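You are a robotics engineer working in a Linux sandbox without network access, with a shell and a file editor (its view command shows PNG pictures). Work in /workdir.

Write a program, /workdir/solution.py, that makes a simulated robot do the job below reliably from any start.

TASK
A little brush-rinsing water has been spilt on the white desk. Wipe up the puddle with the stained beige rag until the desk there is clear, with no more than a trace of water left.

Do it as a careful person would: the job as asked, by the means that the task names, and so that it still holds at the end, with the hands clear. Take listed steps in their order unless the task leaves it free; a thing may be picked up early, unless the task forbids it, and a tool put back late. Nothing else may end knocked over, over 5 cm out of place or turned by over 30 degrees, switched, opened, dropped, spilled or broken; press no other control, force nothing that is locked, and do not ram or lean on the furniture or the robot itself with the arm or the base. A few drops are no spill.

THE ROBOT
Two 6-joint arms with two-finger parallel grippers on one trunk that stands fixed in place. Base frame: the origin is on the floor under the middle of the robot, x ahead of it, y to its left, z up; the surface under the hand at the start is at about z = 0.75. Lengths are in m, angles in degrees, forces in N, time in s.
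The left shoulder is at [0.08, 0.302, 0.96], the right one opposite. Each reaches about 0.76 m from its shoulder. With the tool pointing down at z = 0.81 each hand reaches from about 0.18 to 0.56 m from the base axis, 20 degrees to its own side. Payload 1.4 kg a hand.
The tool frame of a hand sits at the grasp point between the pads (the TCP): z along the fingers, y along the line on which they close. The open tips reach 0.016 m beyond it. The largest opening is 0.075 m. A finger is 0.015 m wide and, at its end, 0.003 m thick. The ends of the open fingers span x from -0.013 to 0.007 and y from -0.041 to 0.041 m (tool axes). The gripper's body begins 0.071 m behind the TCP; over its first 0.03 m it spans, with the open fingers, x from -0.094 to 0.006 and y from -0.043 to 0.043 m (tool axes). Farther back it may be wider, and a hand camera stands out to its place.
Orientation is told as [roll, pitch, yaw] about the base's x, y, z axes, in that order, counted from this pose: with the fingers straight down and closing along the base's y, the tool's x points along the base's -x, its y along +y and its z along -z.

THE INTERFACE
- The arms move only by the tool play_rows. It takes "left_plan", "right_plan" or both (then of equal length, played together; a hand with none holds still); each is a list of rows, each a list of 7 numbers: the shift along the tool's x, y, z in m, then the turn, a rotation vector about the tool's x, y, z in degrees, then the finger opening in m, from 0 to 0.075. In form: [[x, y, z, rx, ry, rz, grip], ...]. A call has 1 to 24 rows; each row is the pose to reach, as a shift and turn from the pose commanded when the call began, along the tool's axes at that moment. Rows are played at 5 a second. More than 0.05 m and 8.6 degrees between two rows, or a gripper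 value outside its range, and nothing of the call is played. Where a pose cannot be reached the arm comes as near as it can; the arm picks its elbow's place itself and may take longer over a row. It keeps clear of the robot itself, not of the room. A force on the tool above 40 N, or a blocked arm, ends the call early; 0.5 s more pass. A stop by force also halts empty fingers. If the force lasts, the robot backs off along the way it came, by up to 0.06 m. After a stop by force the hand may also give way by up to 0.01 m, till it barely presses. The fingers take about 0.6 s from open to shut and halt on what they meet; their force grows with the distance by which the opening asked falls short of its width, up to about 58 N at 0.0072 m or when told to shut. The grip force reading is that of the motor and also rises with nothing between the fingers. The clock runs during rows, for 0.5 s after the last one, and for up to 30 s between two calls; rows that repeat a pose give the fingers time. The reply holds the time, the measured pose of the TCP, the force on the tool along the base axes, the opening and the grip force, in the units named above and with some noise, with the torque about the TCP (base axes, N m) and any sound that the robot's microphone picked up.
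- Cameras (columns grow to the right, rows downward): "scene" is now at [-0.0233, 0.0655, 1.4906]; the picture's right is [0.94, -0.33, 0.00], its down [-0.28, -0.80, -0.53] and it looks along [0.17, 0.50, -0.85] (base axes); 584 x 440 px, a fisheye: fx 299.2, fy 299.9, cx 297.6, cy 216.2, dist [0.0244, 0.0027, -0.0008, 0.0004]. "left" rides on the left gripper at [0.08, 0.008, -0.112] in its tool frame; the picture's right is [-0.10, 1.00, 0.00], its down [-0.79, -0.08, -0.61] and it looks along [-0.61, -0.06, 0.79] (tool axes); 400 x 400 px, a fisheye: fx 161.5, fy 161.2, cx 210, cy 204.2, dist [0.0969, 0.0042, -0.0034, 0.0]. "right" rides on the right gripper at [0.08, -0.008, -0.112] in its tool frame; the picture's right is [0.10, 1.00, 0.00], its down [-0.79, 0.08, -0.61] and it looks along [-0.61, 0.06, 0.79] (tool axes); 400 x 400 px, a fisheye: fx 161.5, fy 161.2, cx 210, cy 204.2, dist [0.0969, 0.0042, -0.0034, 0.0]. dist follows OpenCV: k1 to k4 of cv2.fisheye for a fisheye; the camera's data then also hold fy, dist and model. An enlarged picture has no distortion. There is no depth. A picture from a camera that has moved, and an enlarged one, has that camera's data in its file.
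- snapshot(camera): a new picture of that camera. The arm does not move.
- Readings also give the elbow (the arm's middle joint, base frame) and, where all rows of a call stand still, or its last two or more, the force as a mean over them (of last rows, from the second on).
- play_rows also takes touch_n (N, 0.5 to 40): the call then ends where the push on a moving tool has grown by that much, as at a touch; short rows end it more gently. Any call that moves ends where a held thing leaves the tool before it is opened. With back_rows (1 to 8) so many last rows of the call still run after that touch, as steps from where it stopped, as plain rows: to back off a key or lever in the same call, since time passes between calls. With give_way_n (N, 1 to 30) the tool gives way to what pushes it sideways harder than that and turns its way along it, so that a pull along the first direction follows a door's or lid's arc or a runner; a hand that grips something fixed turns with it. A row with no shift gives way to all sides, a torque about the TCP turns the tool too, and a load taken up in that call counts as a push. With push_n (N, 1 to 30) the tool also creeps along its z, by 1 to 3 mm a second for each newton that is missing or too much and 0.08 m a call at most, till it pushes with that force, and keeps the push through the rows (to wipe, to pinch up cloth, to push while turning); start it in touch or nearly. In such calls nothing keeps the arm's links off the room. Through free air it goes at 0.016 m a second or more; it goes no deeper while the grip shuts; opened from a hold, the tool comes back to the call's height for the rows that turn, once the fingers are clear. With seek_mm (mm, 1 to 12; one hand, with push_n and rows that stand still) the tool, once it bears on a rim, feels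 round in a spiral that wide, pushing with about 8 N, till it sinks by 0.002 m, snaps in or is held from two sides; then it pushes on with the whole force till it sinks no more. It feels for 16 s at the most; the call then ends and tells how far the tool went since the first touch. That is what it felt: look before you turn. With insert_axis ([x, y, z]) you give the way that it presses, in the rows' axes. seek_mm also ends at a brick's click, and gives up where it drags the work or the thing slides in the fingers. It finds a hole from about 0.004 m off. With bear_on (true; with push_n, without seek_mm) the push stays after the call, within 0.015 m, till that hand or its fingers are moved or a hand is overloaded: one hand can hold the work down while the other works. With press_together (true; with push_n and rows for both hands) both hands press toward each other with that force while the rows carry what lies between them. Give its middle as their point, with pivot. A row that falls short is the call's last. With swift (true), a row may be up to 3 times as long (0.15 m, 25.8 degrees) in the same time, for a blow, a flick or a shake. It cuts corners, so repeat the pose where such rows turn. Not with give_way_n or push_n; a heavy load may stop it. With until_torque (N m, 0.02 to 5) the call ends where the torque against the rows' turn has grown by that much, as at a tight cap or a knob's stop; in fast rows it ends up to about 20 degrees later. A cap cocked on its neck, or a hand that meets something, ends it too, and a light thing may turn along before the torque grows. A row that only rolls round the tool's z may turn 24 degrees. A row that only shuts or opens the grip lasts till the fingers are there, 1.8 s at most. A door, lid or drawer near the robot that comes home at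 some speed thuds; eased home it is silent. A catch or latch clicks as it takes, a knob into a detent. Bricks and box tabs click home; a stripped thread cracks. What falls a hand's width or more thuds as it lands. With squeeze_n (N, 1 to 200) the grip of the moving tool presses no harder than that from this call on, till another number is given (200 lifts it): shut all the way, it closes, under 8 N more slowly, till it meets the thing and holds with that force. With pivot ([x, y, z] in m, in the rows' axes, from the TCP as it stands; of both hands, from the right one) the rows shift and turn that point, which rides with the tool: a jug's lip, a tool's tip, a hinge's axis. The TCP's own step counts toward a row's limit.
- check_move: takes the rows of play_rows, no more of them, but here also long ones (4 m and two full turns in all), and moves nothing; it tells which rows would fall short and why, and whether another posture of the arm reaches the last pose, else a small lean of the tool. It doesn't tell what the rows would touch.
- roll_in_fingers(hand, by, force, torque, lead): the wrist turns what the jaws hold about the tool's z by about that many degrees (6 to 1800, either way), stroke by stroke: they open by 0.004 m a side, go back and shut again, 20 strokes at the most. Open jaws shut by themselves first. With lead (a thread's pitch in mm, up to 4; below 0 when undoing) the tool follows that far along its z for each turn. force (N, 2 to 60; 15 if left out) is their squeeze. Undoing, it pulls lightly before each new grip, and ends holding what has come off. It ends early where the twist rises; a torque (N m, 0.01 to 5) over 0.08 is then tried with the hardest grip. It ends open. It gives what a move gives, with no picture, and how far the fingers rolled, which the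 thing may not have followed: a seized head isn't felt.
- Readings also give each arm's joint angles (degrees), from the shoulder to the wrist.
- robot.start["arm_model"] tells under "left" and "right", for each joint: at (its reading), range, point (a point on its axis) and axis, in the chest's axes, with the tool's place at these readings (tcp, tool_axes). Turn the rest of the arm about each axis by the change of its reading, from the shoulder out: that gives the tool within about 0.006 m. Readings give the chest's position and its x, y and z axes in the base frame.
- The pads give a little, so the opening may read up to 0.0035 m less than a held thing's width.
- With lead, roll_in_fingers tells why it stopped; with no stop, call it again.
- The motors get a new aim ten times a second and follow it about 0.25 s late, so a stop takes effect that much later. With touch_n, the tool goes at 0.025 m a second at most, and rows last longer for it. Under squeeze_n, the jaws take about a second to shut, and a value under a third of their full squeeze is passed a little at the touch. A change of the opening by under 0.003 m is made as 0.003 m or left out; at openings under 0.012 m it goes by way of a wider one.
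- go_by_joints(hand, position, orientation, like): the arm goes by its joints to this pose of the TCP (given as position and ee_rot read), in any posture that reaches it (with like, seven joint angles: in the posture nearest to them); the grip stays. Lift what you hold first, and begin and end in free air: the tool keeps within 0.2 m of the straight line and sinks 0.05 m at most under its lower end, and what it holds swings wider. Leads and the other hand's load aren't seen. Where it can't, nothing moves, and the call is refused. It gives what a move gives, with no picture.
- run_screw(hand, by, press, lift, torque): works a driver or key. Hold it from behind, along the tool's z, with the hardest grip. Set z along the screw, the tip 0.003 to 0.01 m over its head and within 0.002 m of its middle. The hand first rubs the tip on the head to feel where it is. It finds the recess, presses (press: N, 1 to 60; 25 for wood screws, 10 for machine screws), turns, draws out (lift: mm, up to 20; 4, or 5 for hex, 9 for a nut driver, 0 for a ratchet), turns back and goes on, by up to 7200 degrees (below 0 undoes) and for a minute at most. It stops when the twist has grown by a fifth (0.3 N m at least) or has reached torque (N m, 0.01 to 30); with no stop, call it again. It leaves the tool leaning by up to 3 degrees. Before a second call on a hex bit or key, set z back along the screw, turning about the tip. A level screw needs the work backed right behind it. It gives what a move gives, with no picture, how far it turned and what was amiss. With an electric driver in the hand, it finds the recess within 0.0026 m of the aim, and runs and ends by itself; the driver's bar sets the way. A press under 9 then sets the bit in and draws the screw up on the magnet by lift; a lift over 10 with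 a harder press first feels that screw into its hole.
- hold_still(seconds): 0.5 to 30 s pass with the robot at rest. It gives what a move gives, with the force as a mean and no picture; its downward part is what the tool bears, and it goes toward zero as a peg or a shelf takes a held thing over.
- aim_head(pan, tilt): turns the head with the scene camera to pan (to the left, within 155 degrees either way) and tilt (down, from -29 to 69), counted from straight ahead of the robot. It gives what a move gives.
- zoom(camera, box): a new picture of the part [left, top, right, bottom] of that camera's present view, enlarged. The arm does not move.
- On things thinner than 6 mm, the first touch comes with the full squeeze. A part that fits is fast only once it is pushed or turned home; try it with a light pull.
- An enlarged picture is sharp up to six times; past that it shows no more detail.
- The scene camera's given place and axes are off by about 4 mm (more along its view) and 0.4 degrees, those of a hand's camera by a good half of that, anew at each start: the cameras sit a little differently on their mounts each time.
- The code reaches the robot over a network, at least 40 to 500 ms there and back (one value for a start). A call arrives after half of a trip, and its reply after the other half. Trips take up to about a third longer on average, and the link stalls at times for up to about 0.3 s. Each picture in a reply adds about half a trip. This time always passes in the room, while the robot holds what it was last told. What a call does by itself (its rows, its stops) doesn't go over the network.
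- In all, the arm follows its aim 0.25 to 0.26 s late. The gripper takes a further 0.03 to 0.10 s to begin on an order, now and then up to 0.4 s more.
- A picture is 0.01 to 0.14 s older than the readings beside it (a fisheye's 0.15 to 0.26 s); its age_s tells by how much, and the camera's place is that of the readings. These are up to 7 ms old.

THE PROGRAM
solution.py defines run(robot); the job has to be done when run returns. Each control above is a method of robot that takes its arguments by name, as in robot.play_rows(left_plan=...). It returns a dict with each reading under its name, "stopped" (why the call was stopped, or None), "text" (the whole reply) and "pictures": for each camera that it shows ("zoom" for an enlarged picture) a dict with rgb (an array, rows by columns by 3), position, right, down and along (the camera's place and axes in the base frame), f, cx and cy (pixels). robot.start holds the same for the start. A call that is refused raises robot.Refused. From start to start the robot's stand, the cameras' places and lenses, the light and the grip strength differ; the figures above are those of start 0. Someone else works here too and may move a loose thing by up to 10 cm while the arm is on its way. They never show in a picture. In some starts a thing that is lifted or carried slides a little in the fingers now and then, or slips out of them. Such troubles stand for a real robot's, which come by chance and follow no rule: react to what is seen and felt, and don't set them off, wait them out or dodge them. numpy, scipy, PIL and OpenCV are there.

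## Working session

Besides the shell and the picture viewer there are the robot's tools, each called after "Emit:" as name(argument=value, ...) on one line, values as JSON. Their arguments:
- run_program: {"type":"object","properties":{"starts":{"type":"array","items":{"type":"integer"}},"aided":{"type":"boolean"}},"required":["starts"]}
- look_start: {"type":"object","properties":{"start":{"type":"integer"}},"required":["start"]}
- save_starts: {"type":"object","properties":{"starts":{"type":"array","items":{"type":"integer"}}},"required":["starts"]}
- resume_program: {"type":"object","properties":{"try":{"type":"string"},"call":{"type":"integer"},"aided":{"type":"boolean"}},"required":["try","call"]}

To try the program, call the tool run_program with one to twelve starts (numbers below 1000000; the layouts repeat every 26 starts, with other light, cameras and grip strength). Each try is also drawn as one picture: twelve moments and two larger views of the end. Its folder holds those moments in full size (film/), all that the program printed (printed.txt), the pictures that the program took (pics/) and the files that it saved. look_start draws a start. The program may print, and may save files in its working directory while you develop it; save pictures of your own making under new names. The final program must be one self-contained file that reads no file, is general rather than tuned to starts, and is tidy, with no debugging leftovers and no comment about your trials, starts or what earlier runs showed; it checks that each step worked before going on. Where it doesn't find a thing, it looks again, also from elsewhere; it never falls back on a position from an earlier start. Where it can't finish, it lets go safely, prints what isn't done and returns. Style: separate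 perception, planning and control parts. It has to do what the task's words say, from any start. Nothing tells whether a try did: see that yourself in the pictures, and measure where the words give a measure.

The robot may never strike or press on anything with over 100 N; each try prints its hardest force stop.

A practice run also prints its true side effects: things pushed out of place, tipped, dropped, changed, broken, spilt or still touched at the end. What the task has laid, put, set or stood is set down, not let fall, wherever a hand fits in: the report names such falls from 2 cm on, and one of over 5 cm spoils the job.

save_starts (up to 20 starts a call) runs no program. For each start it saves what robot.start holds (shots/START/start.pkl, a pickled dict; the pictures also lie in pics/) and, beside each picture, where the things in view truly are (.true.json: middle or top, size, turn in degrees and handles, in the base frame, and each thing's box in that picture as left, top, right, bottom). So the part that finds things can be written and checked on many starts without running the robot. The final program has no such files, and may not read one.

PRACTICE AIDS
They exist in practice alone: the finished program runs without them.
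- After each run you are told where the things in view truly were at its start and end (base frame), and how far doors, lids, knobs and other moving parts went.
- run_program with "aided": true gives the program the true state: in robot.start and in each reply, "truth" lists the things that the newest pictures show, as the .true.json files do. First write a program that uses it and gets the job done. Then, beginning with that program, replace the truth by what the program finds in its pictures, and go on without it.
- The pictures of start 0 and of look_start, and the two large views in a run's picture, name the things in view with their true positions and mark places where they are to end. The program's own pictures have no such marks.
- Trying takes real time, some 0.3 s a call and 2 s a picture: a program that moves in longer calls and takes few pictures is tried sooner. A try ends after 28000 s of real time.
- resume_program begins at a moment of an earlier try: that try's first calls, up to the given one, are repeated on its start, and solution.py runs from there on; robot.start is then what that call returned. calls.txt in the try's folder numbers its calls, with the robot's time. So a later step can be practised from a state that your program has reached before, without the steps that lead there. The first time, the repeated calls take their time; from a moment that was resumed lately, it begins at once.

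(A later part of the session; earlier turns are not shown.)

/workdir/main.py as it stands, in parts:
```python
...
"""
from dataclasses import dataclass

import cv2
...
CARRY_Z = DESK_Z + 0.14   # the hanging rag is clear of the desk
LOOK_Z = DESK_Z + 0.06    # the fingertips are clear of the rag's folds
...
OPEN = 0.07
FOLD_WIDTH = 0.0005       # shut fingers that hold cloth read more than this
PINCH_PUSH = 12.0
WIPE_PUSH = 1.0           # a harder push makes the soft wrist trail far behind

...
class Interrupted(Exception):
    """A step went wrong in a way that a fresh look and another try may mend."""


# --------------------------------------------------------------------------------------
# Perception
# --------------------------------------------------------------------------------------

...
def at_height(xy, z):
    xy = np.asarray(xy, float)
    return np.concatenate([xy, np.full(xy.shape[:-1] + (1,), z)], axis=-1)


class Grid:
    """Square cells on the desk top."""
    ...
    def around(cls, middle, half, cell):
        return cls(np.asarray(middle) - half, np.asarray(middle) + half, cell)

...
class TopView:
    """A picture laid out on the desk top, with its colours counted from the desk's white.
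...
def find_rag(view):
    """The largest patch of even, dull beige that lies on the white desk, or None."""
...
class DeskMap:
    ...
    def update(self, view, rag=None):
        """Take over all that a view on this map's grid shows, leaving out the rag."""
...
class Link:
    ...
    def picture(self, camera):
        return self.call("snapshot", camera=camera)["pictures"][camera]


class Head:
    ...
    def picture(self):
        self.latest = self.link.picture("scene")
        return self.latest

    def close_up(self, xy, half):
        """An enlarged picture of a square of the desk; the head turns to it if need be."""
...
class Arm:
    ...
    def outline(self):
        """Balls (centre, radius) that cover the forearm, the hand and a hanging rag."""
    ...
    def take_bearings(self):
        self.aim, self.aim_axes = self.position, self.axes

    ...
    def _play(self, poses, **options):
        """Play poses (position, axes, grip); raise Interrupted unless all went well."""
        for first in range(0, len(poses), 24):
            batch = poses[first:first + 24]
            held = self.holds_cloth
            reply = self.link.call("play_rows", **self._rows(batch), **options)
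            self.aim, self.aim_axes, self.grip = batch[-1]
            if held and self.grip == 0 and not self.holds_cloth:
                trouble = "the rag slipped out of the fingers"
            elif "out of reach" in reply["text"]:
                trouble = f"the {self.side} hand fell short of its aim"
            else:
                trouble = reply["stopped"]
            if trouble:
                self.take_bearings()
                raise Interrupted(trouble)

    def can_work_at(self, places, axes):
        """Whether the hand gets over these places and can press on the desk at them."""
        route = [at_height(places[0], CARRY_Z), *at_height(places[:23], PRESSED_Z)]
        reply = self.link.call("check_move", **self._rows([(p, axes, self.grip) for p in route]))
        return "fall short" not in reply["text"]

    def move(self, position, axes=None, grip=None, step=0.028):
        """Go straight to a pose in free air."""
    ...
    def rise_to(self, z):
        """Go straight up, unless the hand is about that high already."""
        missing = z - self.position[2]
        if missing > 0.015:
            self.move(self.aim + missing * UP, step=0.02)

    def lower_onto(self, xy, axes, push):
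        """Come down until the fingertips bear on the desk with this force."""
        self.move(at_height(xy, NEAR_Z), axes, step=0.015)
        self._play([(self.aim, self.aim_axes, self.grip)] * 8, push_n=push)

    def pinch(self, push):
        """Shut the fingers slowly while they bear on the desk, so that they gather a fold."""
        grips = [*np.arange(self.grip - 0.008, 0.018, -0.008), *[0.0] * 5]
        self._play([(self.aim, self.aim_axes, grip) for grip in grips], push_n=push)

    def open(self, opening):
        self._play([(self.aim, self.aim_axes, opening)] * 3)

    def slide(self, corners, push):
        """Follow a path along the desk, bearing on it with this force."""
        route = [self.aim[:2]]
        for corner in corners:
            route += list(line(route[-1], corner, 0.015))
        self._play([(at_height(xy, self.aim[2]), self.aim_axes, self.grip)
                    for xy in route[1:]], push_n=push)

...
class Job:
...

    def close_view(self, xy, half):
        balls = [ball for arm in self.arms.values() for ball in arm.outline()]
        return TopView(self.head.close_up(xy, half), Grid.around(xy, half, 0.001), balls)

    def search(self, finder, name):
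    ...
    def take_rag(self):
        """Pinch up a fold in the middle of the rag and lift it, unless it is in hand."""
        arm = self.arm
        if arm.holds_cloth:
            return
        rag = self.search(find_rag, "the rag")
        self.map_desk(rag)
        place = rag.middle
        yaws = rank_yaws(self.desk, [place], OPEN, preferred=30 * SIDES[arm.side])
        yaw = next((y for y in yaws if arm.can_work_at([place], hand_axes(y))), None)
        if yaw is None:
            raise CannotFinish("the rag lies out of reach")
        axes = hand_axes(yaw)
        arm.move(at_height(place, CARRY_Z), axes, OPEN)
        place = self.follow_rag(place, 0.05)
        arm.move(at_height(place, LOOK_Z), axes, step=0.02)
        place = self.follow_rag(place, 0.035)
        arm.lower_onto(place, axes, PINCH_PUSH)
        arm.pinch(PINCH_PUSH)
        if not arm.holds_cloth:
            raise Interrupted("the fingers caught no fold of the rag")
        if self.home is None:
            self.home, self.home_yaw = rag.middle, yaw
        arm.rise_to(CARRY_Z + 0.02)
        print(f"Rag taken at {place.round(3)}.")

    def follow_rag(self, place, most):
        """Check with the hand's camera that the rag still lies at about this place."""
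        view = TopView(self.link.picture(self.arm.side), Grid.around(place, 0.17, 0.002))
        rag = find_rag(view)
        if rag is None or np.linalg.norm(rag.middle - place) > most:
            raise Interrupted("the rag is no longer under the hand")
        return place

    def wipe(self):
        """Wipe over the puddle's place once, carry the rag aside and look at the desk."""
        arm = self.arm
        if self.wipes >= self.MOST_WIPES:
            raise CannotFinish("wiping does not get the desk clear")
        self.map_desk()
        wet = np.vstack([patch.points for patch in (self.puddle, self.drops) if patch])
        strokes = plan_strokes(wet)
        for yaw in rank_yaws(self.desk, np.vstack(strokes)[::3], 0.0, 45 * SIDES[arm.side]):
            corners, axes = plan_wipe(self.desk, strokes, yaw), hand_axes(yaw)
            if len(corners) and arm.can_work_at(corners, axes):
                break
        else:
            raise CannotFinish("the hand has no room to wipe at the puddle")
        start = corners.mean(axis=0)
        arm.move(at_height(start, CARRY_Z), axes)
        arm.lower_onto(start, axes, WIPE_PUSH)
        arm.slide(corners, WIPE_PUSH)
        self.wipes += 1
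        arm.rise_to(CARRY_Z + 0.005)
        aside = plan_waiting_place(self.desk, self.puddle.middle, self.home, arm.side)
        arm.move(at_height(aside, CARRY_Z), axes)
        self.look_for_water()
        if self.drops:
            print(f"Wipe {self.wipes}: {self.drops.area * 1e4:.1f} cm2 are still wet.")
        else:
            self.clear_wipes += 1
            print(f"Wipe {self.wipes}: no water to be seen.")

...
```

View /workdir/view/a.png

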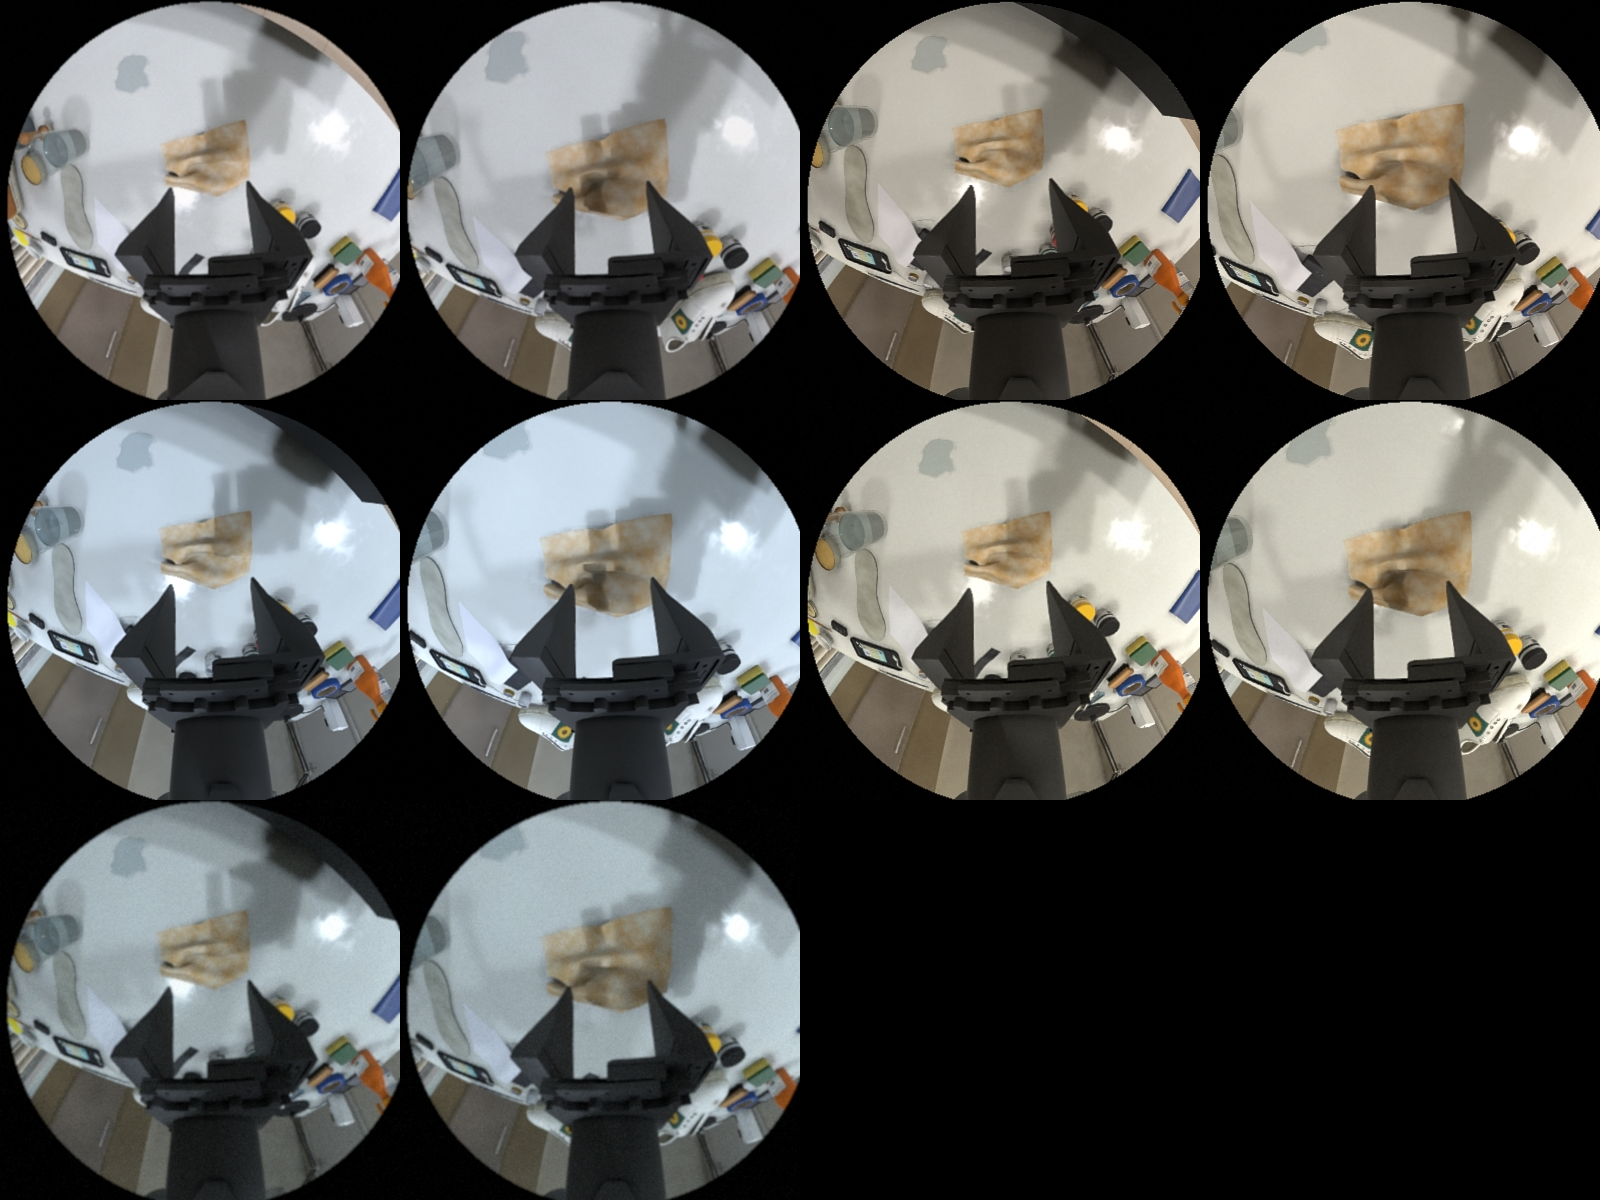

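```bash
cd /workdir && python - <<'E'
s=open('main.py').read()
def rep(a,b,n=1):
    global s
    assert s.count(a)==n,(a,s.count(a))
    s=s.replace(a,b)
rep('from dataclasses import dataclass\n','from contextlib import suppress\nfrom dataclasses import dataclass\n')
rep('''another try may mend."""
''','''another try may mend."""


class Slipped(Interrupted):
    """The cloth has left the fingers."""
''')
rep("PINCH_PUSH = 12.0\n","SQUEEZE = 45.0\nPINCH_PUSH = 12.0\n")
old=s[s.index('            if held and self.grip == 0 and not'):s.index('    def can_work_at')]
rep(old,'''            stop = reply["stopped"] or ""
            if "left the tool" in stop or (held and self.grip == 0 and not self.holds_cloth):
                trouble = Slipped("the rag slipped out of the fingers")
            elif stop or "out of reach" in reply["text"]:
                trouble = Interrupted(stop or f"the {self.side} hand fell short of its aim")
            else:
                continue
            self.take_bearings()
            raise trouble

    def _stay(self, grip, rows, **options):
        self._play([(self.aim, self.aim_axes, grip)] * rows, **options)

''')
rep("        self._play([(self.aim, self.aim_axes, self.grip)] * 8, push_n=push)\n","        self._stay(self.grip, 8, push_n=push)\n")
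old=s[s.index('    def pinch(self'):s.index('    def slide(self')]
rep(old,'''    def pinch(self, push):
        """Shut the fingers slowly while they bear on the desk, so that they gather a fold."""
        for grip in np.arange(self.grip - 0.008, 0.018, -0.008):
            with suppress(Slipped):  # loose folds shift about until they are caught
                self._stay(grip, 2, push_n=push)
        self._stay(0.0, 3, squeeze_n=SQUEEZE)

    def open(self, opening):
        self._stay(opening, 3)

''')
old=s[s.index('        arm.move(at_height(place, CARRY_Z), axes, OPEN)'):s.index('    def wipe(self)')]
rep(old,'''        arm.move(at_height(place, CARRY_Z), axes, OPEN)
        self.find_rag_under_hand(place, within=0.05)
        arm.move(at_height(place, LOOK_Z), axes, step=0.02)
        place = self.find_rag_under_hand(place, within=0.035)
        if self.home is None:
            self.home, self.home_yaw = rag.middle, yaw
        arm.lower_onto(place, axes, PINCH_PUSH)
        arm.pinch(PINCH_PUSH)
        if not arm.holds_cloth:
            raise Interrupted("the fingers caught no fold of the rag")
        arm.rise_to(CARRY_Z + 0.02)
        print(f"Rag taken at {place.round(3)}.")

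    def find_rag_under_hand(self, place, within):
        """The rag's middle as the hand's camera sees it; it has to be near this place."""
        rag = find_rag(TopView(self.link.picture(self.arm.side), Grid.around(place, 0.17, 0.002)))
        if rag is None or np.linalg.norm(rag.middle - place) > within:
            raise Interrupted("the rag is no longer under the hand")
        return rag.middle

''')
rep('''    def close_view(self, xy, half):
        balls = [ball for arm in self.arms.values() for ball in arm.outline()]
        return TopView(self.head.close_up(xy, half), Grid.around(xy, half, 0.001), balls)
''','''    def view_past_arms(self, picture, grid):
        return TopView(picture, grid, [b for arm in self.arms.values() for b in arm.outline()])

    def close_view(self, xy, half):
        return self.view_past_arms(self.head.close_up(xy, half), Grid.around(xy, half, 0.001))
''')
rep('''        balls = [ball for arm in self.arms.values() for ball in arm.outline()]
        self.desk.update(TopView(self.head.picture(), self.desk.grid, balls), rag)
''','''        self.desk.update(self.view_past_arms(self.head.picture(), self.desk.grid), rag)
''')
open('main.py','w').write(s)
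E
cat > devwrap.py <<'E'


_run = run
class _Log:
    def __init__(s, r): s.r = r; s.start = r.start; s.Refused = r.Refused; s.n = 0; s.f = open('log.txt', 'w')
    def __getattr__(s, name):
        def f(**k):
            o = getattr(s.r, name)(**k); s.n += 1
            side = 'right' if 'right_plan' in k else 'left'
            txt = f"  #{s.n} {name} { {a: (len(b) if 'plan' in a else b) for a, b in k.items()} }"
            if 'time_s' in o: txt += f" t={o['time_s']} {o[side+'_position']} {o[side+'_ee_rot']} F{o[side+'_force']} w={o[side+'_width']} g={o[side+'_gripper_force']}"
            for l in o['text'].split('\n'):
                if not l.startswith(('left_', 'right_', 'chest', 'head', 'left joints', 'right joints', 'time_s', 'taken', 'every row')) and 'times;' not in l: txt += '\n      | ' + l[:200]
            s.f.write(txt + '\n'); s.f.flush()
            return o
        return f
def run(robot):
    import builtins
    log = _Log(robot)
    def both(*a):
        builtins.print(*a); log.f.write(' '.join(map(str, a)) + '\n'); log.f.flush()
    globals()['print'] = both
    _run(log)
E
cat main.py devwrap.py > solution.py; python -c "import solution"
```

```text
(no output)
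```

Emit:
run_program(starts=[9,10,11,12,13,14,15,16,17,18])

```text
start 9: the program ran to its end; ended at 111 s after 59 calls; force stops 0; side effects: none; picture: runs/013_start9/film.png
truly, at the start (base frame, m): stained rag middle [0.409, 0.284, 0.757], its own corners [[0.473, 0.229, 0.753], [0.402, 0.199, 0.751], [0.316, 0.313, 0.751], [0.412, 0.322, 0.751]], 71% lying open; rinsing cup middle [0.446, 0.037, 0.793], turned 180.0 degrees; yellow paint brush middle [0.434, -0.119, 0.837], turned -178.0 degrees; wax dauber middle [0.442, -0.042, 0.785], turned 180.0 degrees; yellow jar cap middle [0.434, 0.446, 0.789], turned -90.0 degrees; red paint brush middle [0.435, -0.132, 0.838], turned 179.0 degrees; yellow paint jar middle [0.434, 0.446, 0.771], turned -90.0 degrees; black jar cap middle [0.436, 0.522, 0.789], turned -90.0 degrees; brush pot middle [0.455, -0.125, 0.8], turned 180.0 degrees; black paint jar middle [0.436, 0.522, 0.771], turned -90.0 degrees; red jar cap middle [0.497, 0.466, 0.789], turned -90.0 degrees; red paint jar middle [0.497, 0.466, 0.771], turned -90.0 degrees; open wax tin middle [0.54, -0.095, 0.76], turned 180.0 degrees; green jar cap middle [0.56, 0.478, 0.789], turned -90.0 degrees; green paint jar middle [0.56, 0.478, 0.771], turned -90.0 degrees; grey insole middle [0.632, 0.023, 0.752], turned 3.0 degrees
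truly, at the end (base frame, m): stained rag middle [0.427, 0.28, 0.759], its own corners [[0.473, 0.309, 0.756], [0.39, 0.249, 0.75], [0.382, 0.268, 0.751], [0.452, 0.312, 0.751]], 26% lying open; yellow jar cap middle [0.434, 0.446, 0.789], turned -90.0 degrees; yellow paint jar middle [0.434, 0.446, 0.771], turned -90.0 degrees; black jar cap middle [0.436, 0.522, 0.789], turned -90.0 degrees; black paint jar middle [0.436, 0.522, 0.771], turned -90.0 degrees; red jar cap middle [0.497, 0.466, 0.789], turned -90.0 degrees; red paint jar middle [0.497, 0.466, 0.771], turned -90.0 degrees; red paint brush middle [0.435, -0.132, 0.838], turned 179.0 degrees; green jar cap middle [0.56, 0.478, 0.789], turned -90.0 degrees; kitchen scale middle [0.54, -0.45, 0.759], turned -90.0 degrees; yellow paint brush middle [0.434, -0.119, 0.837], turned -178.0 degrees; green paint jar middle [0.56, 0.478, 0.771], turned -90.0 degrees; brush pot middle [0.455, -0.125, 0.8], turned 180.0 degrees; brown sneaker middle [0.579, -0.235, 0.801], turned -176.0 degrees; white paint jar middle [0.624, 0.412, 0.771], turned -90.0 degrees; white shoelace middle [0.545, -0.605, 0.752]
truly, parts that move: kitchen scale tare button slides from 0 (shut) to 2 (open) mm: -0 at the start, -0 to -0 on the way, -0 at the end; right desk drawer slides from 0 (shut) to 220 (open) mm: 0 at the start, 0 to 0 on the way, 0 at the end
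Puddle of 24 cm2 at [0.308 0.118].
Rag taken at [0.393 0.284].
Wipe 1: no water to be seen.
Wipe 2: no water to be seen.
Done: the desk is clear and the rag lies back in its place.

start 10: the program ran to its end; ended at 114 s after 59 calls; force stops 0; side effects: none; picture: runs/013_start10/film.png
truly, at the start (base frame, m): stained rag middle [0.359, 0.234, 0.757], its own corners [[0.423, 0.179, 0.753], [0.352, 0.149, 0.751], [0.266, 0.263, 0.751], [0.362, 0.272, 0.751]], 71% lying open; yellow jar cap middle [0.384, 0.396, 0.789], turned -90.0 degrees; rinsing cup middle [0.396, -0.013, 0.793], turned 180.0 degrees; black jar cap middle [0.386, 0.472, 0.789], turned -90.0 degrees; yellow paint jar middle [0.384, 0.396, 0.771], turned -90.0 degrees; wax dauber middle [0.392, -0.092, 0.785], turned 180.0 degrees; black paint jar middle [0.386, 0.472, 0.771], turned -90.0 degrees; red jar cap middle [0.447, 0.416, 0.789], turned -90.0 degrees; yellow paint brush middle [0.384, -0.169, 0.837], turned -178.0 degrees; red paint brush middle [0.385, -0.182, 0.838], turned 179.0 degrees; red paint jar middle [0.447, 0.416, 0.771], turned -90.0 degrees; brush pot middle [0.405, -0.175, 0.8], turned 180.0 degrees; green jar cap middle [0.51, 0.428, 0.789], turned -90.0 degrees; green paint jar middle [0.51, 0.428, 0.771], turned -90.0 degrees; open wax tin middle [0.49, -0.145, 0.76], turned 180.0 degrees; white paint jar middle [0.574, 0.362, 0.771], turned -90.0 degrees
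truly, at the end (base frame, m): stained rag middle [0.373, 0.23, 0.76], its own corners [[0.4, 0.233, 0.751], [0.338, 0.205, 0.75], [0.317, 0.217, 0.75], [0.398, 0.255, 0.758]], 33% lying open; yellow jar cap middle [0.384, 0.396, 0.789], turned -90.0 degrees; black jar cap middle [0.386, 0.472, 0.789], turned -90.0 degrees; yellow paint jar middle [0.384, 0.396, 0.771], turned -90.0 degrees; black paint jar middle [0.386, 0.472, 0.771], turned -90.0 degrees; red jar cap middle [0.447, 0.416, 0.789], turned -90.0 degrees; red paint brush middle [0.385, -0.182, 0.838], turned 179.0 degrees; red paint jar middle [0.447, 0.416, 0.771], turned -90.0 degrees; yellow paint brush middle [0.384, -0.169, 0.837], turned -178.0 degrees; kitchen scale tare button middle [0.404, -0.555, 0.769], slid to -0.0 (shut 0.0, open 0.002); green jar cap middle [0.51, 0.428, 0.789], turned -90.0 degrees; brush pot middle [0.405, -0.175, 0.8], turned 180.0 degrees; green paint jar middle [0.51, 0.428, 0.771], turned -90.0 degrees; kitchen scale middle [0.49, -0.5, 0.759], turned -90.0 degrees; brown sneaker middle [0.529, -0.285, 0.801], turned -176.0 degrees; white paint jar middle [0.574, 0.362, 0.771], turned -90.0 degrees
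truly, parts that move: kitchen scale tare button slides from 0 (shut) to 2 (open) mm: -0 at the start, -0 to -0 on the way, -0 at the end; right desk drawer slides from 0 (shut) to 220 (open) mm: 0 at the start, 0 to 0 on the way, 0 at the end
Puddle of 25 cm2 at [0.267 0.067].
Rag taken at [0.354 0.235].
Wipe 1: no water to be seen.
Wipe 2: no water to be seen.
Done: the desk is clear and the rag lies back in its place.

start 11: the program ran to its end; ended at 117 s after 59 calls; force stops 0; side effects: none; picture: runs/013_start11/film.png
truly, at the start (base frame, m): stained rag middle [0.359, 0.284, 0.757], its own corners [[0.423, 0.229, 0.753], [0.352, 0.199, 0.751], [0.266, 0.313, 0.751], [0.362, 0.322, 0.751]], 71% lying open; yellow jar cap middle [0.384, 0.446, 0.789], turned -90.0 degrees; black jar cap middle [0.386, 0.522, 0.789], turned -90.0 degrees; yellow paint jar middle [0.384, 0.446, 0.771], turned -90.0 degrees; rinsing cup middle [0.396, 0.037, 0.793], turned 180.0 degrees; black paint jar middle [0.386, 0.522, 0.771], turned -90.0 degrees; red jar cap middle [0.447, 0.466, 0.789], turned -90.0 degrees; wax dauber middle [0.392, -0.042, 0.785], turned 180.0 degrees; red paint jar middle [0.447, 0.466, 0.771], turned -90.0 degrees; yellow paint brush middle [0.384, -0.119, 0.837], turned -178.0 degrees; red paint brush middle [0.385, -0.132, 0.838], turned 179.0 degrees; green jar cap middle [0.51, 0.478, 0.789], turned -90.0 degrees; brush pot middle [0.405, -0.125, 0.8], turned 180.0 degrees; green paint jar middle [0.51, 0.478, 0.771], turned -90.0 degrees; open wax tin middle [0.49, -0.095, 0.76], turned 180.0 degrees; white paint jar middle [0.574, 0.412, 0.771], turned -90.0 degrees
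truly, at the end (base frame, m): stained rag middle [0.358, 0.292, 0.76], its own corners [[0.412, 0.305, 0.751], [0.347, 0.258, 0.75], [0.318, 0.257, 0.755], [0.393, 0.303, 0.75]], 28% lying open; yellow jar cap middle [0.384, 0.446, 0.789], turned -90.0 degrees; yellow paint jar middle [0.384, 0.446, 0.771], turned -90.0 degrees; black jar cap middle [0.386, 0.522, 0.789], turned -90.0 degrees; red jar cap middle [0.447, 0.466, 0.789], turned -90.0 degrees; black paint jar middle [0.386, 0.522, 0.771], turned -90.0 degrees; red paint jar middle [0.447, 0.466, 0.771], turned -90.0 degrees; green jar cap middle [0.51, 0.478, 0.789], turned -90.0 degrees; kitchen scale middle [0.49, -0.45, 0.759], turned -90.0 degrees; red paint brush middle [0.385, -0.132, 0.838], turned 179.0 degrees; green paint jar middle [0.51, 0.478, 0.771], turned -90.0 degrees; yellow paint brush middle [0.384, -0.119, 0.837], turned -178.0 degrees; brush pot middle [0.405, -0.125, 0.8], turned 180.0 degrees; white paint jar middle [0.574, 0.412, 0.771], turned -90.0 degrees; brown sneaker middle [0.529, -0.235, 0.801], turned -176.0 degrees; white shoelace middle [0.495, -0.605, 0.752]
truly, parts that move: kitchen scale tare button slides from 0 (shut) to 2 (open) mm: -0 at the start, -0 to -0 on the way, -0 at the end
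Puddle of 24 cm2 at [0.254 0.115].
Rag taken at [0.348 0.286].
Wipe 1: no water to be seen.
Wipe 2: no water to be seen.
Done: the desk is clear and the rag lies back in its place.

start 12: the program ran to its end; ended at 115 s after 59 calls; force stops 0; side effects: none; picture: runs/013_start12/film.png
truly, at the start (base frame, m): stained rag middle [0.359, 0.234, 0.757], its own corners [[0.423, 0.179, 0.753], [0.352, 0.149, 0.751], [0.266, 0.263, 0.751], [0.362, 0.272, 0.751]], 71% lying open; yellow jar cap middle [0.384, 0.396, 0.789], turned -90.0 degrees; red jar cap middle [0.447, 0.416, 0.789], turned -90.0 degrees; yellow paint jar middle [0.384, 0.396, 0.771], turned -90.0 degrees; black jar cap middle [0.386, 0.472, 0.789], turned -90.0 degrees; red paint jar middle [0.447, 0.416, 0.771], turned -90.0 degrees; rinsing cup middle [0.396, -0.013, 0.793], turned 180.0 degrees; black paint jar middle [0.386, 0.472, 0.771], turned -90.0 degrees; green jar cap middle [0.51, 0.428, 0.789], turned -90.0 degrees; wax dauber middle [0.392, -0.092, 0.785], turned 180.0 degrees; green paint jar middle [0.51, 0.428, 0.771], turned -90.0 degrees; yellow paint brush middle [0.384, -0.169, 0.837], turned -178.0 degrees; red paint brush middle [0.385, -0.182, 0.838], turned 179.0 degrees; white paint jar middle [0.574, 0.362, 0.771], turned -90.0 degrees; brush pot middle [0.405, -0.175, 0.8], turned 180.0 degrees; mixing cup middle [0.585, 0.438, 0.773], turned 180.0 degrees
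truly, at the end (base frame, m): stained rag middle [0.37, 0.249, 0.76], its own corners [[0.428, 0.267, 0.751], [0.344, 0.215, 0.751], [0.331, 0.237, 0.76], [0.414, 0.282, 0.755]], 33% lying open; yellow jar cap middle [0.384, 0.396, 0.789], turned -90.0 degrees; black jar cap middle [0.386, 0.472, 0.789], turned -90.0 degrees; yellow paint jar middle [0.384, 0.396, 0.771], turned -90.0 degrees; black paint jar middle [0.386, 0.472, 0.771], turned -90.0 degrees; red jar cap middle [0.447, 0.416, 0.789], turned -90.0 degrees; red paint brush middle [0.385, -0.182, 0.838], turned 179.0 degrees; red paint jar middle [0.447, 0.416, 0.771], turned -90.0 degrees; yellow paint brush middle [0.384, -0.169, 0.837], turned -178.0 degrees; kitchen scale tare button middle [0.404, -0.555, 0.769], slid to -0.0 (shut 0.0, open 0.002); green jar cap middle [0.51, 0.428, 0.789], turned -90.0 degrees; brush pot middle [0.405, -0.175, 0.8], turned 180.0 degrees; green paint jar middle [0.51, 0.428, 0.771], turned -90.0 degrees; kitchen scale middle [0.49, -0.5, 0.759], turned -90.0 degrees; brown sneaker middle [0.529, -0.285, 0.801], turned -176.0 degrees; white paint jar middle [0.574, 0.362, 0.771], turned -90.0 degrees
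truly, parts that move: kitchen scale tare button slides from 0 (shut) to 2 (open) mm: -0 at the start, -0 to -0 on the way, -0 at the end
Puddle of 25 cm2 at [0.257 0.077].
Rag taken at [0.352 0.233].
Wipe 1: no water to be seen.
Wipe 2: no water to be seen.
Done: the desk is clear and the rag lies back in its place.

start 13: the program ran to its end; ended at 106 s after 58 calls; force stops 0; side effects: none; picture: runs/013_start13/film.png
truly, at the start (base frame, m): stained rag middle [0.359, 0.284, 0.757], its own corners [[0.423, 0.229, 0.753], [0.352, 0.199, 0.751], [0.266, 0.313, 0.751], [0.362, 0.322, 0.751]], 71% lying open; rinsing cup middle [0.396, 0.037, 0.793], turned 180.0 degrees; wax dauber middle [0.392, -0.042, 0.785], turned 180.0 degrees; yellow paint brush middle [0.384, -0.119, 0.837], turned -178.0 degrees; red paint brush middle [0.385, -0.132, 0.838], turned 179.0 degrees; brush pot middle [0.405, -0.125, 0.8], turned 180.0 degrees; yellow jar cap middle [0.384, 0.446, 0.789], turned -90.0 degrees; yellow paint jar middle [0.384, 0.446, 0.771], turned -90.0 degrees; black jar cap middle [0.386, 0.522, 0.789], turned -90.0 degrees; red jar cap middle [0.447, 0.466, 0.789], turned -90.0 degrees; black paint jar middle [0.386, 0.522, 0.771], turned -90.0 degrees; open wax tin middle [0.49, -0.095, 0.76], turned 180.0 degrees; red paint jar middle [0.447, 0.466, 0.771], turned -90.0 degrees; green jar cap middle [0.51, 0.478, 0.789], turned -90.0 degrees; green paint jar middle [0.51, 0.478, 0.771], turned -90.0 degrees; grey insole middle [0.582, 0.023, 0.752], turned 3.0 degrees
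truly, at the end (base frame, m): stained rag middle [0.361, 0.312, 0.761], its own corners [[0.416, 0.335, 0.751], [0.322, 0.273, 0.751], [0.307, 0.302, 0.751], [0.413, 0.322, 0.758]], 31% lying open; yellow jar cap middle [0.384, 0.446, 0.789], turned -90.0 degrees; yellow paint jar middle [0.384, 0.446, 0.771], turned -90.0 degrees; black jar cap middle [0.386, 0.522, 0.789], turned -90.0 degrees; red jar cap middle [0.447, 0.466, 0.789], turned -90.0 degrees; black paint jar middle [0.386, 0.522, 0.771], turned -90.0 degrees; kitchen scale tare button middle [0.404, -0.505, 0.769], slid to -0.0 (shut 0.0, open 0.002); red paint jar middle [0.447, 0.466, 0.771], turned -90.0 degrees; green jar cap middle [0.51, 0.478, 0.789], turned -90.0 degrees; kitchen scale middle [0.49, -0.45, 0.759], turned -90.0 degrees; red paint brush middle [0.385, -0.132, 0.838], turned 179.0 degrees; green paint jar middle [0.51, 0.478, 0.771], turned -90.0 degrees; yellow paint brush middle [0.384, -0.119, 0.837], turned -178.0 degrees; brush pot middle [0.405, -0.125, 0.8], turned 180.0 degrees; brown sneaker middle [0.529, -0.235, 0.801], turned -176.0 degrees; white paint jar middle [0.574, 0.412, 0.771], turned -90.0 degrees
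truly, parts that move: kitchen scale tare button slides from 0 (shut) to 2 (open) mm: -0 at the start, -0 to -0 on the way, -0 at the end
Puddle of 25 cm2 at [0.257 0.129].
Rag taken at [0.351 0.283].
Wipe 1: no water to be seen.
Wipe 2: no water to be seen.
Done: the desk is clear and the rag lies back in its place.

start 14: the program ran to its end; ended at 101 s after 59 calls; force stops 0; side effects: none; picture: runs/013_start14/film.png
truly, at the start (base frame, m): stained rag middle [0.359, 0.234, 0.757], its own corners [[0.423, 0.179, 0.753], [0.352, 0.149, 0.751], [0.266, 0.263, 0.751], [0.362, 0.272, 0.751]], 71% lying open; rinsing cup middle [0.396, -0.013, 0.793], turned 180.0 degrees; wax dauber middle [0.392, -0.092, 0.785], turned 180.0 degrees; yellow paint brush middle [0.384, -0.169, 0.837], turned -178.0 degrees; red paint brush middle [0.385, -0.182, 0.838], turned 179.0 degrees; brush pot middle [0.405, -0.175, 0.8], turned 180.0 degrees; yellow jar cap middle [0.384, 0.396, 0.789], turned -90.0 degrees; yellow paint jar middle [0.384, 0.396, 0.771], turned -90.0 degrees; red jar cap middle [0.447, 0.416, 0.789], turned -90.0 degrees; black jar cap middle [0.386, 0.472, 0.789], turned -90.0 degrees; open wax tin middle [0.49, -0.145, 0.76], turned 180.0 degrees; red paint jar middle [0.447, 0.416, 0.771], turned -90.0 degrees; black paint jar middle [0.386, 0.472, 0.771], turned -90.0 degrees; green jar cap middle [0.51, 0.428, 0.789], turned -90.0 degrees; green paint jar middle [0.51, 0.428, 0.771], turned -90.0 degrees; grey insole middle [0.582, -0.027, 0.752], turned 3.0 degrees
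truly, at the end (base frame, m): stained rag middle [0.366, 0.248, 0.759], its own corners [[0.422, 0.282, 0.751], [0.327, 0.216, 0.75], [0.326, 0.244, 0.75], [0.419, 0.268, 0.752]], 27% lying open; yellow jar cap middle [0.384, 0.396, 0.789], turned -90.0 degrees; black jar cap middle [0.386, 0.472, 0.789], turned -90.0 degrees; yellow paint jar middle [0.384, 0.396, 0.771], turned -90.0 degrees; black paint jar middle [0.386, 0.472, 0.771], turned -90.0 degrees; red jar cap middle [0.447, 0.416, 0.789], turned -90.0 degrees; red paint brush middle [0.385, -0.182, 0.838], turned 179.0 degrees; red paint jar middle [0.447, 0.416, 0.771], turned -90.0 degrees; kitchen scale tare button middle [0.404, -0.555, 0.769], slid to -0.0 (shut 0.0, open 0.002); green jar cap middle [0.51, 0.428, 0.789], turned -90.0 degrees; brush pot middle [0.405, -0.175, 0.8], turned 180.0 degrees; green paint jar middle [0.51, 0.428, 0.771], turned -90.0 degrees; kitchen scale middle [0.49, -0.5, 0.759], turned -90.0 degrees; brown sneaker middle [0.529, -0.285, 0.801], turned -176.0 degrees; white paint jar middle [0.574, 0.362, 0.771], turned -90.0 degrees; mixing cup middle [0.585, 0.438, 0.773], turned 180.0 degrees
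truly, parts that move: kitchen scale tare button slides from 0 (shut) to 2 (open) mm: -0 at the start, -0 to -0 on the way, -0 at the end
Puddle of 24 cm2 at [0.262 0.074].
Rag taken at [0.353 0.236].
Wipe 1: no water to be seen.
Wipe 2: no water to be seen.
Done: the desk is clear and the rag lies back in its place.

start 15: the program ran to its end; ended at 109 s after 59 calls; force stops 0; side effects: none; picture: runs/013_start15/film.png
truly, at the start (base frame, m): stained rag middle [0.359, 0.284, 0.757], its own corners [[0.423, 0.229, 0.753], [0.352, 0.199, 0.751], [0.266, 0.313, 0.751], [0.362, 0.322, 0.751]], 71% lying open; rinsing cup middle [0.396, 0.037, 0.793], turned 180.0 degrees; yellow paint brush middle [0.384, -0.119, 0.837], turned -178.0 degrees; wax dauber middle [0.392, -0.042, 0.785], turned 180.0 degrees; red paint brush middle [0.385, -0.132, 0.838], turned 179.0 degrees; yellow jar cap middle [0.384, 0.446, 0.789], turned -90.0 degrees; yellow paint jar middle [0.384, 0.446, 0.771], turned -90.0 degrees; brush pot middle [0.405, -0.125, 0.8], turned 180.0 degrees; black jar cap middle [0.386, 0.522, 0.789], turned -90.0 degrees; red jar cap middle [0.447, 0.466, 0.789], turned -90.0 degrees; black paint jar middle [0.386, 0.522, 0.771], turned -90.0 degrees; red paint jar middle [0.447, 0.466, 0.771], turned -90.0 degrees; open wax tin middle [0.49, -0.095, 0.76], turned 180.0 degrees; green jar cap middle [0.51, 0.478, 0.789], turned -90.0 degrees; green paint jar middle [0.51, 0.478, 0.771], turned -90.0 degrees; white paint jar middle [0.574, 0.412, 0.771], turned -90.0 degrees
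truly, at the end (base frame, m): stained rag middle [0.366, 0.309, 0.76], its own corners [[0.418, 0.324, 0.751], [0.325, 0.302, 0.751], [0.344, 0.304, 0.75], [0.416, 0.356, 0.751]], 27% lying open; yellow jar cap middle [0.384, 0.446, 0.789], turned -90.0 degrees; yellow paint jar middle [0.384, 0.446, 0.771], turned -90.0 degrees; black jar cap middle [0.386, 0.522, 0.789], turned -90.0 degrees; red jar cap middle [0.447, 0.466, 0.789], turned -90.0 degrees; black paint jar middle [0.386, 0.522, 0.771], turned -90.0 degrees; red paint jar middle [0.447, 0.466, 0.771], turned -90.0 degrees; green jar cap middle [0.51, 0.478, 0.789], turned -90.0 degrees; kitchen scale middle [0.49, -0.45, 0.759], turned -90.0 degrees; red paint brush middle [0.385, -0.132, 0.838], turned 179.0 degrees; green paint jar middle [0.51, 0.478, 0.771], turned -90.0 degrees; brush pot middle [0.405, -0.125, 0.8], turned 180.0 degrees; brown sneaker middle [0.529, -0.235, 0.801], turned -176.0 degrees; white paint jar middle [0.574, 0.412, 0.771], turned -90.0 degrees; white shoelace middle [0.495, -0.605, 0.752]; mixing cup middle [0.585, 0.488, 0.773], turned 180.0 degrees
truly, parts that move: kitchen scale tare button slides from 0 (shut) to 2 (open) mm: -0 at the start, -0 to -0 on the way, -0 at the end
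Puddle of 25 cm2 at [0.259 0.126].
Rag taken at [0.35 0.29].
Wipe 1: no water to be seen.
Wipe 2: no water to be seen.
Done: the desk is clear and the rag lies back in its place.

start 16: the program ran to its end; ended at 102 s after 59 calls; force stops 0; side effects: none; picture: runs/013_start16/film.png
truly, at the start (base frame, m): stained rag middle [0.359, 0.234, 0.757], its own corners [[0.423, 0.179, 0.753], [0.352, 0.149, 0.751], [0.266, 0.263, 0.751], [0.362, 0.272, 0.751]], 71% lying open; rinsing cup middle [0.396, -0.013, 0.793], turned 180.0 degrees; wax dauber middle [0.392, -0.092, 0.785], turned 180.0 degrees; yellow paint brush middle [0.384, -0.169, 0.837], turned -178.0 degrees; red paint brush middle [0.385, -0.182, 0.838], turned 179.0 degrees; brush pot middle [0.405, -0.175, 0.8], turned 180.0 degrees; yellow jar cap middle [0.384, 0.396, 0.789], turned -90.0 degrees; yellow paint jar middle [0.384, 0.396, 0.771], turned -90.0 degrees; black jar cap middle [0.386, 0.472, 0.789], turned -90.0 degrees; red jar cap middle [0.447, 0.416, 0.789], turned -90.0 degrees; open wax tin middle [0.49, -0.145, 0.76], turned 180.0 degrees; black paint jar middle [0.386, 0.472, 0.771], turned -90.0 degrees; red paint jar middle [0.447, 0.416, 0.771], turned -90.0 degrees; green jar cap middle [0.51, 0.428, 0.789], turned -90.0 degrees; grey insole middle [0.582, -0.027, 0.752], turned 3.0 degrees; green paint jar middle [0.51, 0.428, 0.771], turned -90.0 degrees
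truly, at the end (base frame, m): stained rag middle [0.368, 0.252, 0.762], its own corners [[0.417, 0.241, 0.757], [0.322, 0.234, 0.75], [0.341, 0.267, 0.751], [0.412, 0.258, 0.752]], 27% lying open; yellow jar cap middle [0.384, 0.396, 0.789], turned -90.0 degrees; black jar cap middle [0.386, 0.472, 0.789], turned -90.0 degrees; yellow paint jar middle [0.384, 0.396, 0.771], turned -90.0 degrees; black paint jar middle [0.386, 0.472, 0.771], turned -90.0 degrees; red jar cap middle [0.447, 0.416, 0.789], turned -90.0 degrees; red paint jar middle [0.447, 0.416, 0.771], turned -90.0 degrees; red paint brush middle [0.385, -0.182, 0.838], turned 179.0 degrees; yellow paint brush middle [0.384, -0.169, 0.837], turned -178.0 degrees; kitchen scale tare button middle [0.404, -0.555, 0.769], slid to -0.0 (shut 0.0, open 0.002); green jar cap middle [0.51, 0.428, 0.789], turned -90.0 degrees; green paint jar middle [0.51, 0.428, 0.771], turned -90.0 degrees; brush pot middle [0.405, -0.175, 0.8], turned 180.0 degrees; kitchen scale middle [0.49, -0.5, 0.759], turned -90.0 degrees; brown sneaker middle [0.529, -0.285, 0.801], turned -176.0 degrees; white paint jar middle [0.574, 0.362, 0.771], turned -90.0 degrees
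truly, parts that move: kitchen scale tare button slides from 0 (shut) to 2 (open) mm: -0 at the start, -0 to -0 on the way, -0 at the end; right desk drawer slides from 0 (shut) to 220 (open) mm: 0 at the start, 0 to 0 on the way, 0 at the end
Puddle of 24 cm2 at [0.26  0.077].
Rag taken at [0.351 0.236].
Wipe 1: no water to be seen.
Wipe 2: no water to be seen.
Done: the desk is clear and the rag lies back in its place.

start 17: the program ran to its end; ended at 101 s after 59 calls; force stops 0; side effects: none; picture: runs/013_start17/film.png
truly, at the start (base frame, m): stained rag middle [0.359, 0.284, 0.757], its own corners [[0.423, 0.229, 0.753], [0.352, 0.199, 0.751], [0.266, 0.313, 0.751], [0.362, 0.322, 0.751]], 71% lying open; rinsing cup middle [0.396, 0.037, 0.793], turned 180.0 degrees; yellow jar cap middle [0.384, 0.446, 0.789], turned -90.0 degrees; wax dauber middle [0.392, -0.042, 0.785], turned 180.0 degrees; yellow paint brush middle [0.384, -0.119, 0.837], turned -178.0 degrees; red paint brush middle [0.385, -0.132, 0.838], turned 179.0 degrees; yellow paint jar middle [0.384, 0.446, 0.771], turned -90.0 degrees; black jar cap middle [0.386, 0.522, 0.789], turned -90.0 degrees; black paint jar middle [0.386, 0.522, 0.771], turned -90.0 degrees; brush pot middle [0.405, -0.125, 0.8], turned 180.0 degrees; red jar cap middle [0.447, 0.466, 0.789], turned -90.0 degrees; red paint jar middle [0.447, 0.466, 0.771], turned -90.0 degrees; green jar cap middle [0.51, 0.478, 0.789], turned -90.0 degrees; open wax tin middle [0.49, -0.095, 0.76], turned 180.0 degrees; green paint jar middle [0.51, 0.478, 0.771], turned -90.0 degrees; white paint jar middle [0.574, 0.412, 0.771], turned -90.0 degrees
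truly, at the end (base frame, m): stained rag middle [0.365, 0.292, 0.76], its own corners [[0.41, 0.295, 0.75], [0.328, 0.265, 0.751], [0.297, 0.305, 0.751], [0.4, 0.328, 0.754]], 30% lying open; yellow jar cap middle [0.384, 0.446, 0.789], turned -90.0 degrees; yellow paint jar middle [0.384, 0.446, 0.771], turned -90.0 degrees; black jar cap middle [0.386, 0.522, 0.789], turned -90.0 degrees; red jar cap middle [0.447, 0.466, 0.789], turned -90.0 degrees; black paint jar middle [0.386, 0.522, 0.771], turned -90.0 degrees; red paint jar middle [0.447, 0.466, 0.771], turned -90.0 degrees; green jar cap middle [0.51, 0.478, 0.789], turned -90.0 degrees; kitchen scale middle [0.49, -0.45, 0.759], turned -90.0 degrees; red paint brush middle [0.385, -0.132, 0.838], turned 179.0 degrees; green paint jar middle [0.51, 0.478, 0.771], turned -90.0 degrees; yellow paint brush middle [0.384, -0.119, 0.837], turned -178.0 degrees; brush pot middle [0.405, -0.125, 0.8], turned 180.0 degrees; brown sneaker middle [0.529, -0.235, 0.801], turned -176.0 degrees; white paint jar middle [0.574, 0.412, 0.771], turned -90.0 degrees; white shoelace middle [0.495, -0.605, 0.752]
truly, parts that move: kitchen scale tare button slides from 0 (shut) to 2 (open) mm: -0 at the start, -0 to -0 on the way, -0 at the end
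Puddle of 24 cm2 at [0.258 0.121].
Rag taken at [0.349 0.284].
Wipe 1: no water to be seen.
Wipe 2: no water to be seen.
Done: the desk is clear and the rag lies back in its place.

start 18: the program ran to its end; ended at 99 s after 59 calls; force stops 0; side effects: none; picture: runs/013_start18/film.png
truly, at the start (base frame, m): stained rag middle [0.359, 0.234, 0.757], its own corners [[0.423, 0.179, 0.753], [0.352, 0.149, 0.751], [0.266, 0.263, 0.751], [0.362, 0.272, 0.751]], 71% lying open; yellow jar cap middle [0.384, 0.396, 0.789], turned -90.0 degrees; rinsing cup middle [0.396, -0.013, 0.793], turned 180.0 degrees; black jar cap middle [0.386, 0.472, 0.789], turned -90.0 degrees; red jar cap middle [0.447, 0.416, 0.789], turned -90.0 degrees; yellow paint jar middle [0.384, 0.396, 0.771], turned -90.0 degrees; black paint jar middle [0.386, 0.472, 0.771], turned -90.0 degrees; wax dauber middle [0.392, -0.092, 0.785], turned 180.0 degrees; red paint jar middle [0.447, 0.416, 0.771], turned -90.0 degrees; yellow paint brush middle [0.384, -0.169, 0.837], turned -178.0 degrees; green jar cap middle [0.51, 0.428, 0.789], turned -90.0 degrees; red paint brush middle [0.385, -0.182, 0.838], turned 179.0 degrees; green paint jar middle [0.51, 0.428, 0.771], turned -90.0 degrees; brush pot middle [0.405, -0.175, 0.8], turned 180.0 degrees; white paint jar middle [0.574, 0.362, 0.771], turned -90.0 degrees; mixing cup middle [0.585, 0.438, 0.773], turned 180.0 degrees
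truly, at the end (base frame, m): stained rag middle [0.362, 0.252, 0.76], its own corners [[0.425, 0.283, 0.753], [0.325, 0.232, 0.751], [0.285, 0.237, 0.751], [0.384, 0.278, 0.752]], 30% lying open; yellow jar cap middle [0.384, 0.396, 0.789], turned -90.0 degrees; black jar cap middle [0.386, 0.472, 0.789], turned -90.0 degrees; yellow paint jar middle [0.384, 0.396, 0.771], turned -90.0 degrees; black paint jar middle [0.386, 0.472, 0.771], turned -90.0 degrees; red jar cap middle [0.447, 0.416, 0.789], turned -90.0 degrees; red paint jar middle [0.447, 0.416, 0.771], turned -90.0 degrees; red paint brush middle [0.385, -0.182, 0.838], turned 179.0 degrees; yellow paint brush middle [0.384, -0.169, 0.837], turned -178.0 degrees; kitchen scale tare button middle [0.404, -0.555, 0.769], slid to -0.0 (shut 0.0, open 0.002); green jar cap middle [0.51, 0.428, 0.789], turned -90.0 degrees; green paint jar middle [0.51, 0.428, 0.771], turned -90.0 degrees; brush pot middle [0.405, -0.175, 0.8], turned 180.0 degrees; kitchen scale middle [0.49, -0.5, 0.759], turned -90.0 degrees; brown sneaker middle [0.529, -0.285, 0.801], turned -176.0 degrees; white paint jar middle [0.574, 0.362, 0.771], turned -90.0 degrees
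truly, parts that move: kitchen scale tare button slides from 0 (shut) to 2 (open) mm: -0 at the start, -0 to -0 on the way, -0 at the end; right desk drawer slides from 0 (shut) to 220 (open) mm: 0 at the start, 0 to 0 on the way, 0 at the end
Puddle of 24 cm2 at [0.25  0.075].
Rag taken at [0.347 0.235].
Wipe 1: no water to be seen.
Wipe 2: no water to be seen.
Done: the desk is clear and the rag lies back in its place.
```

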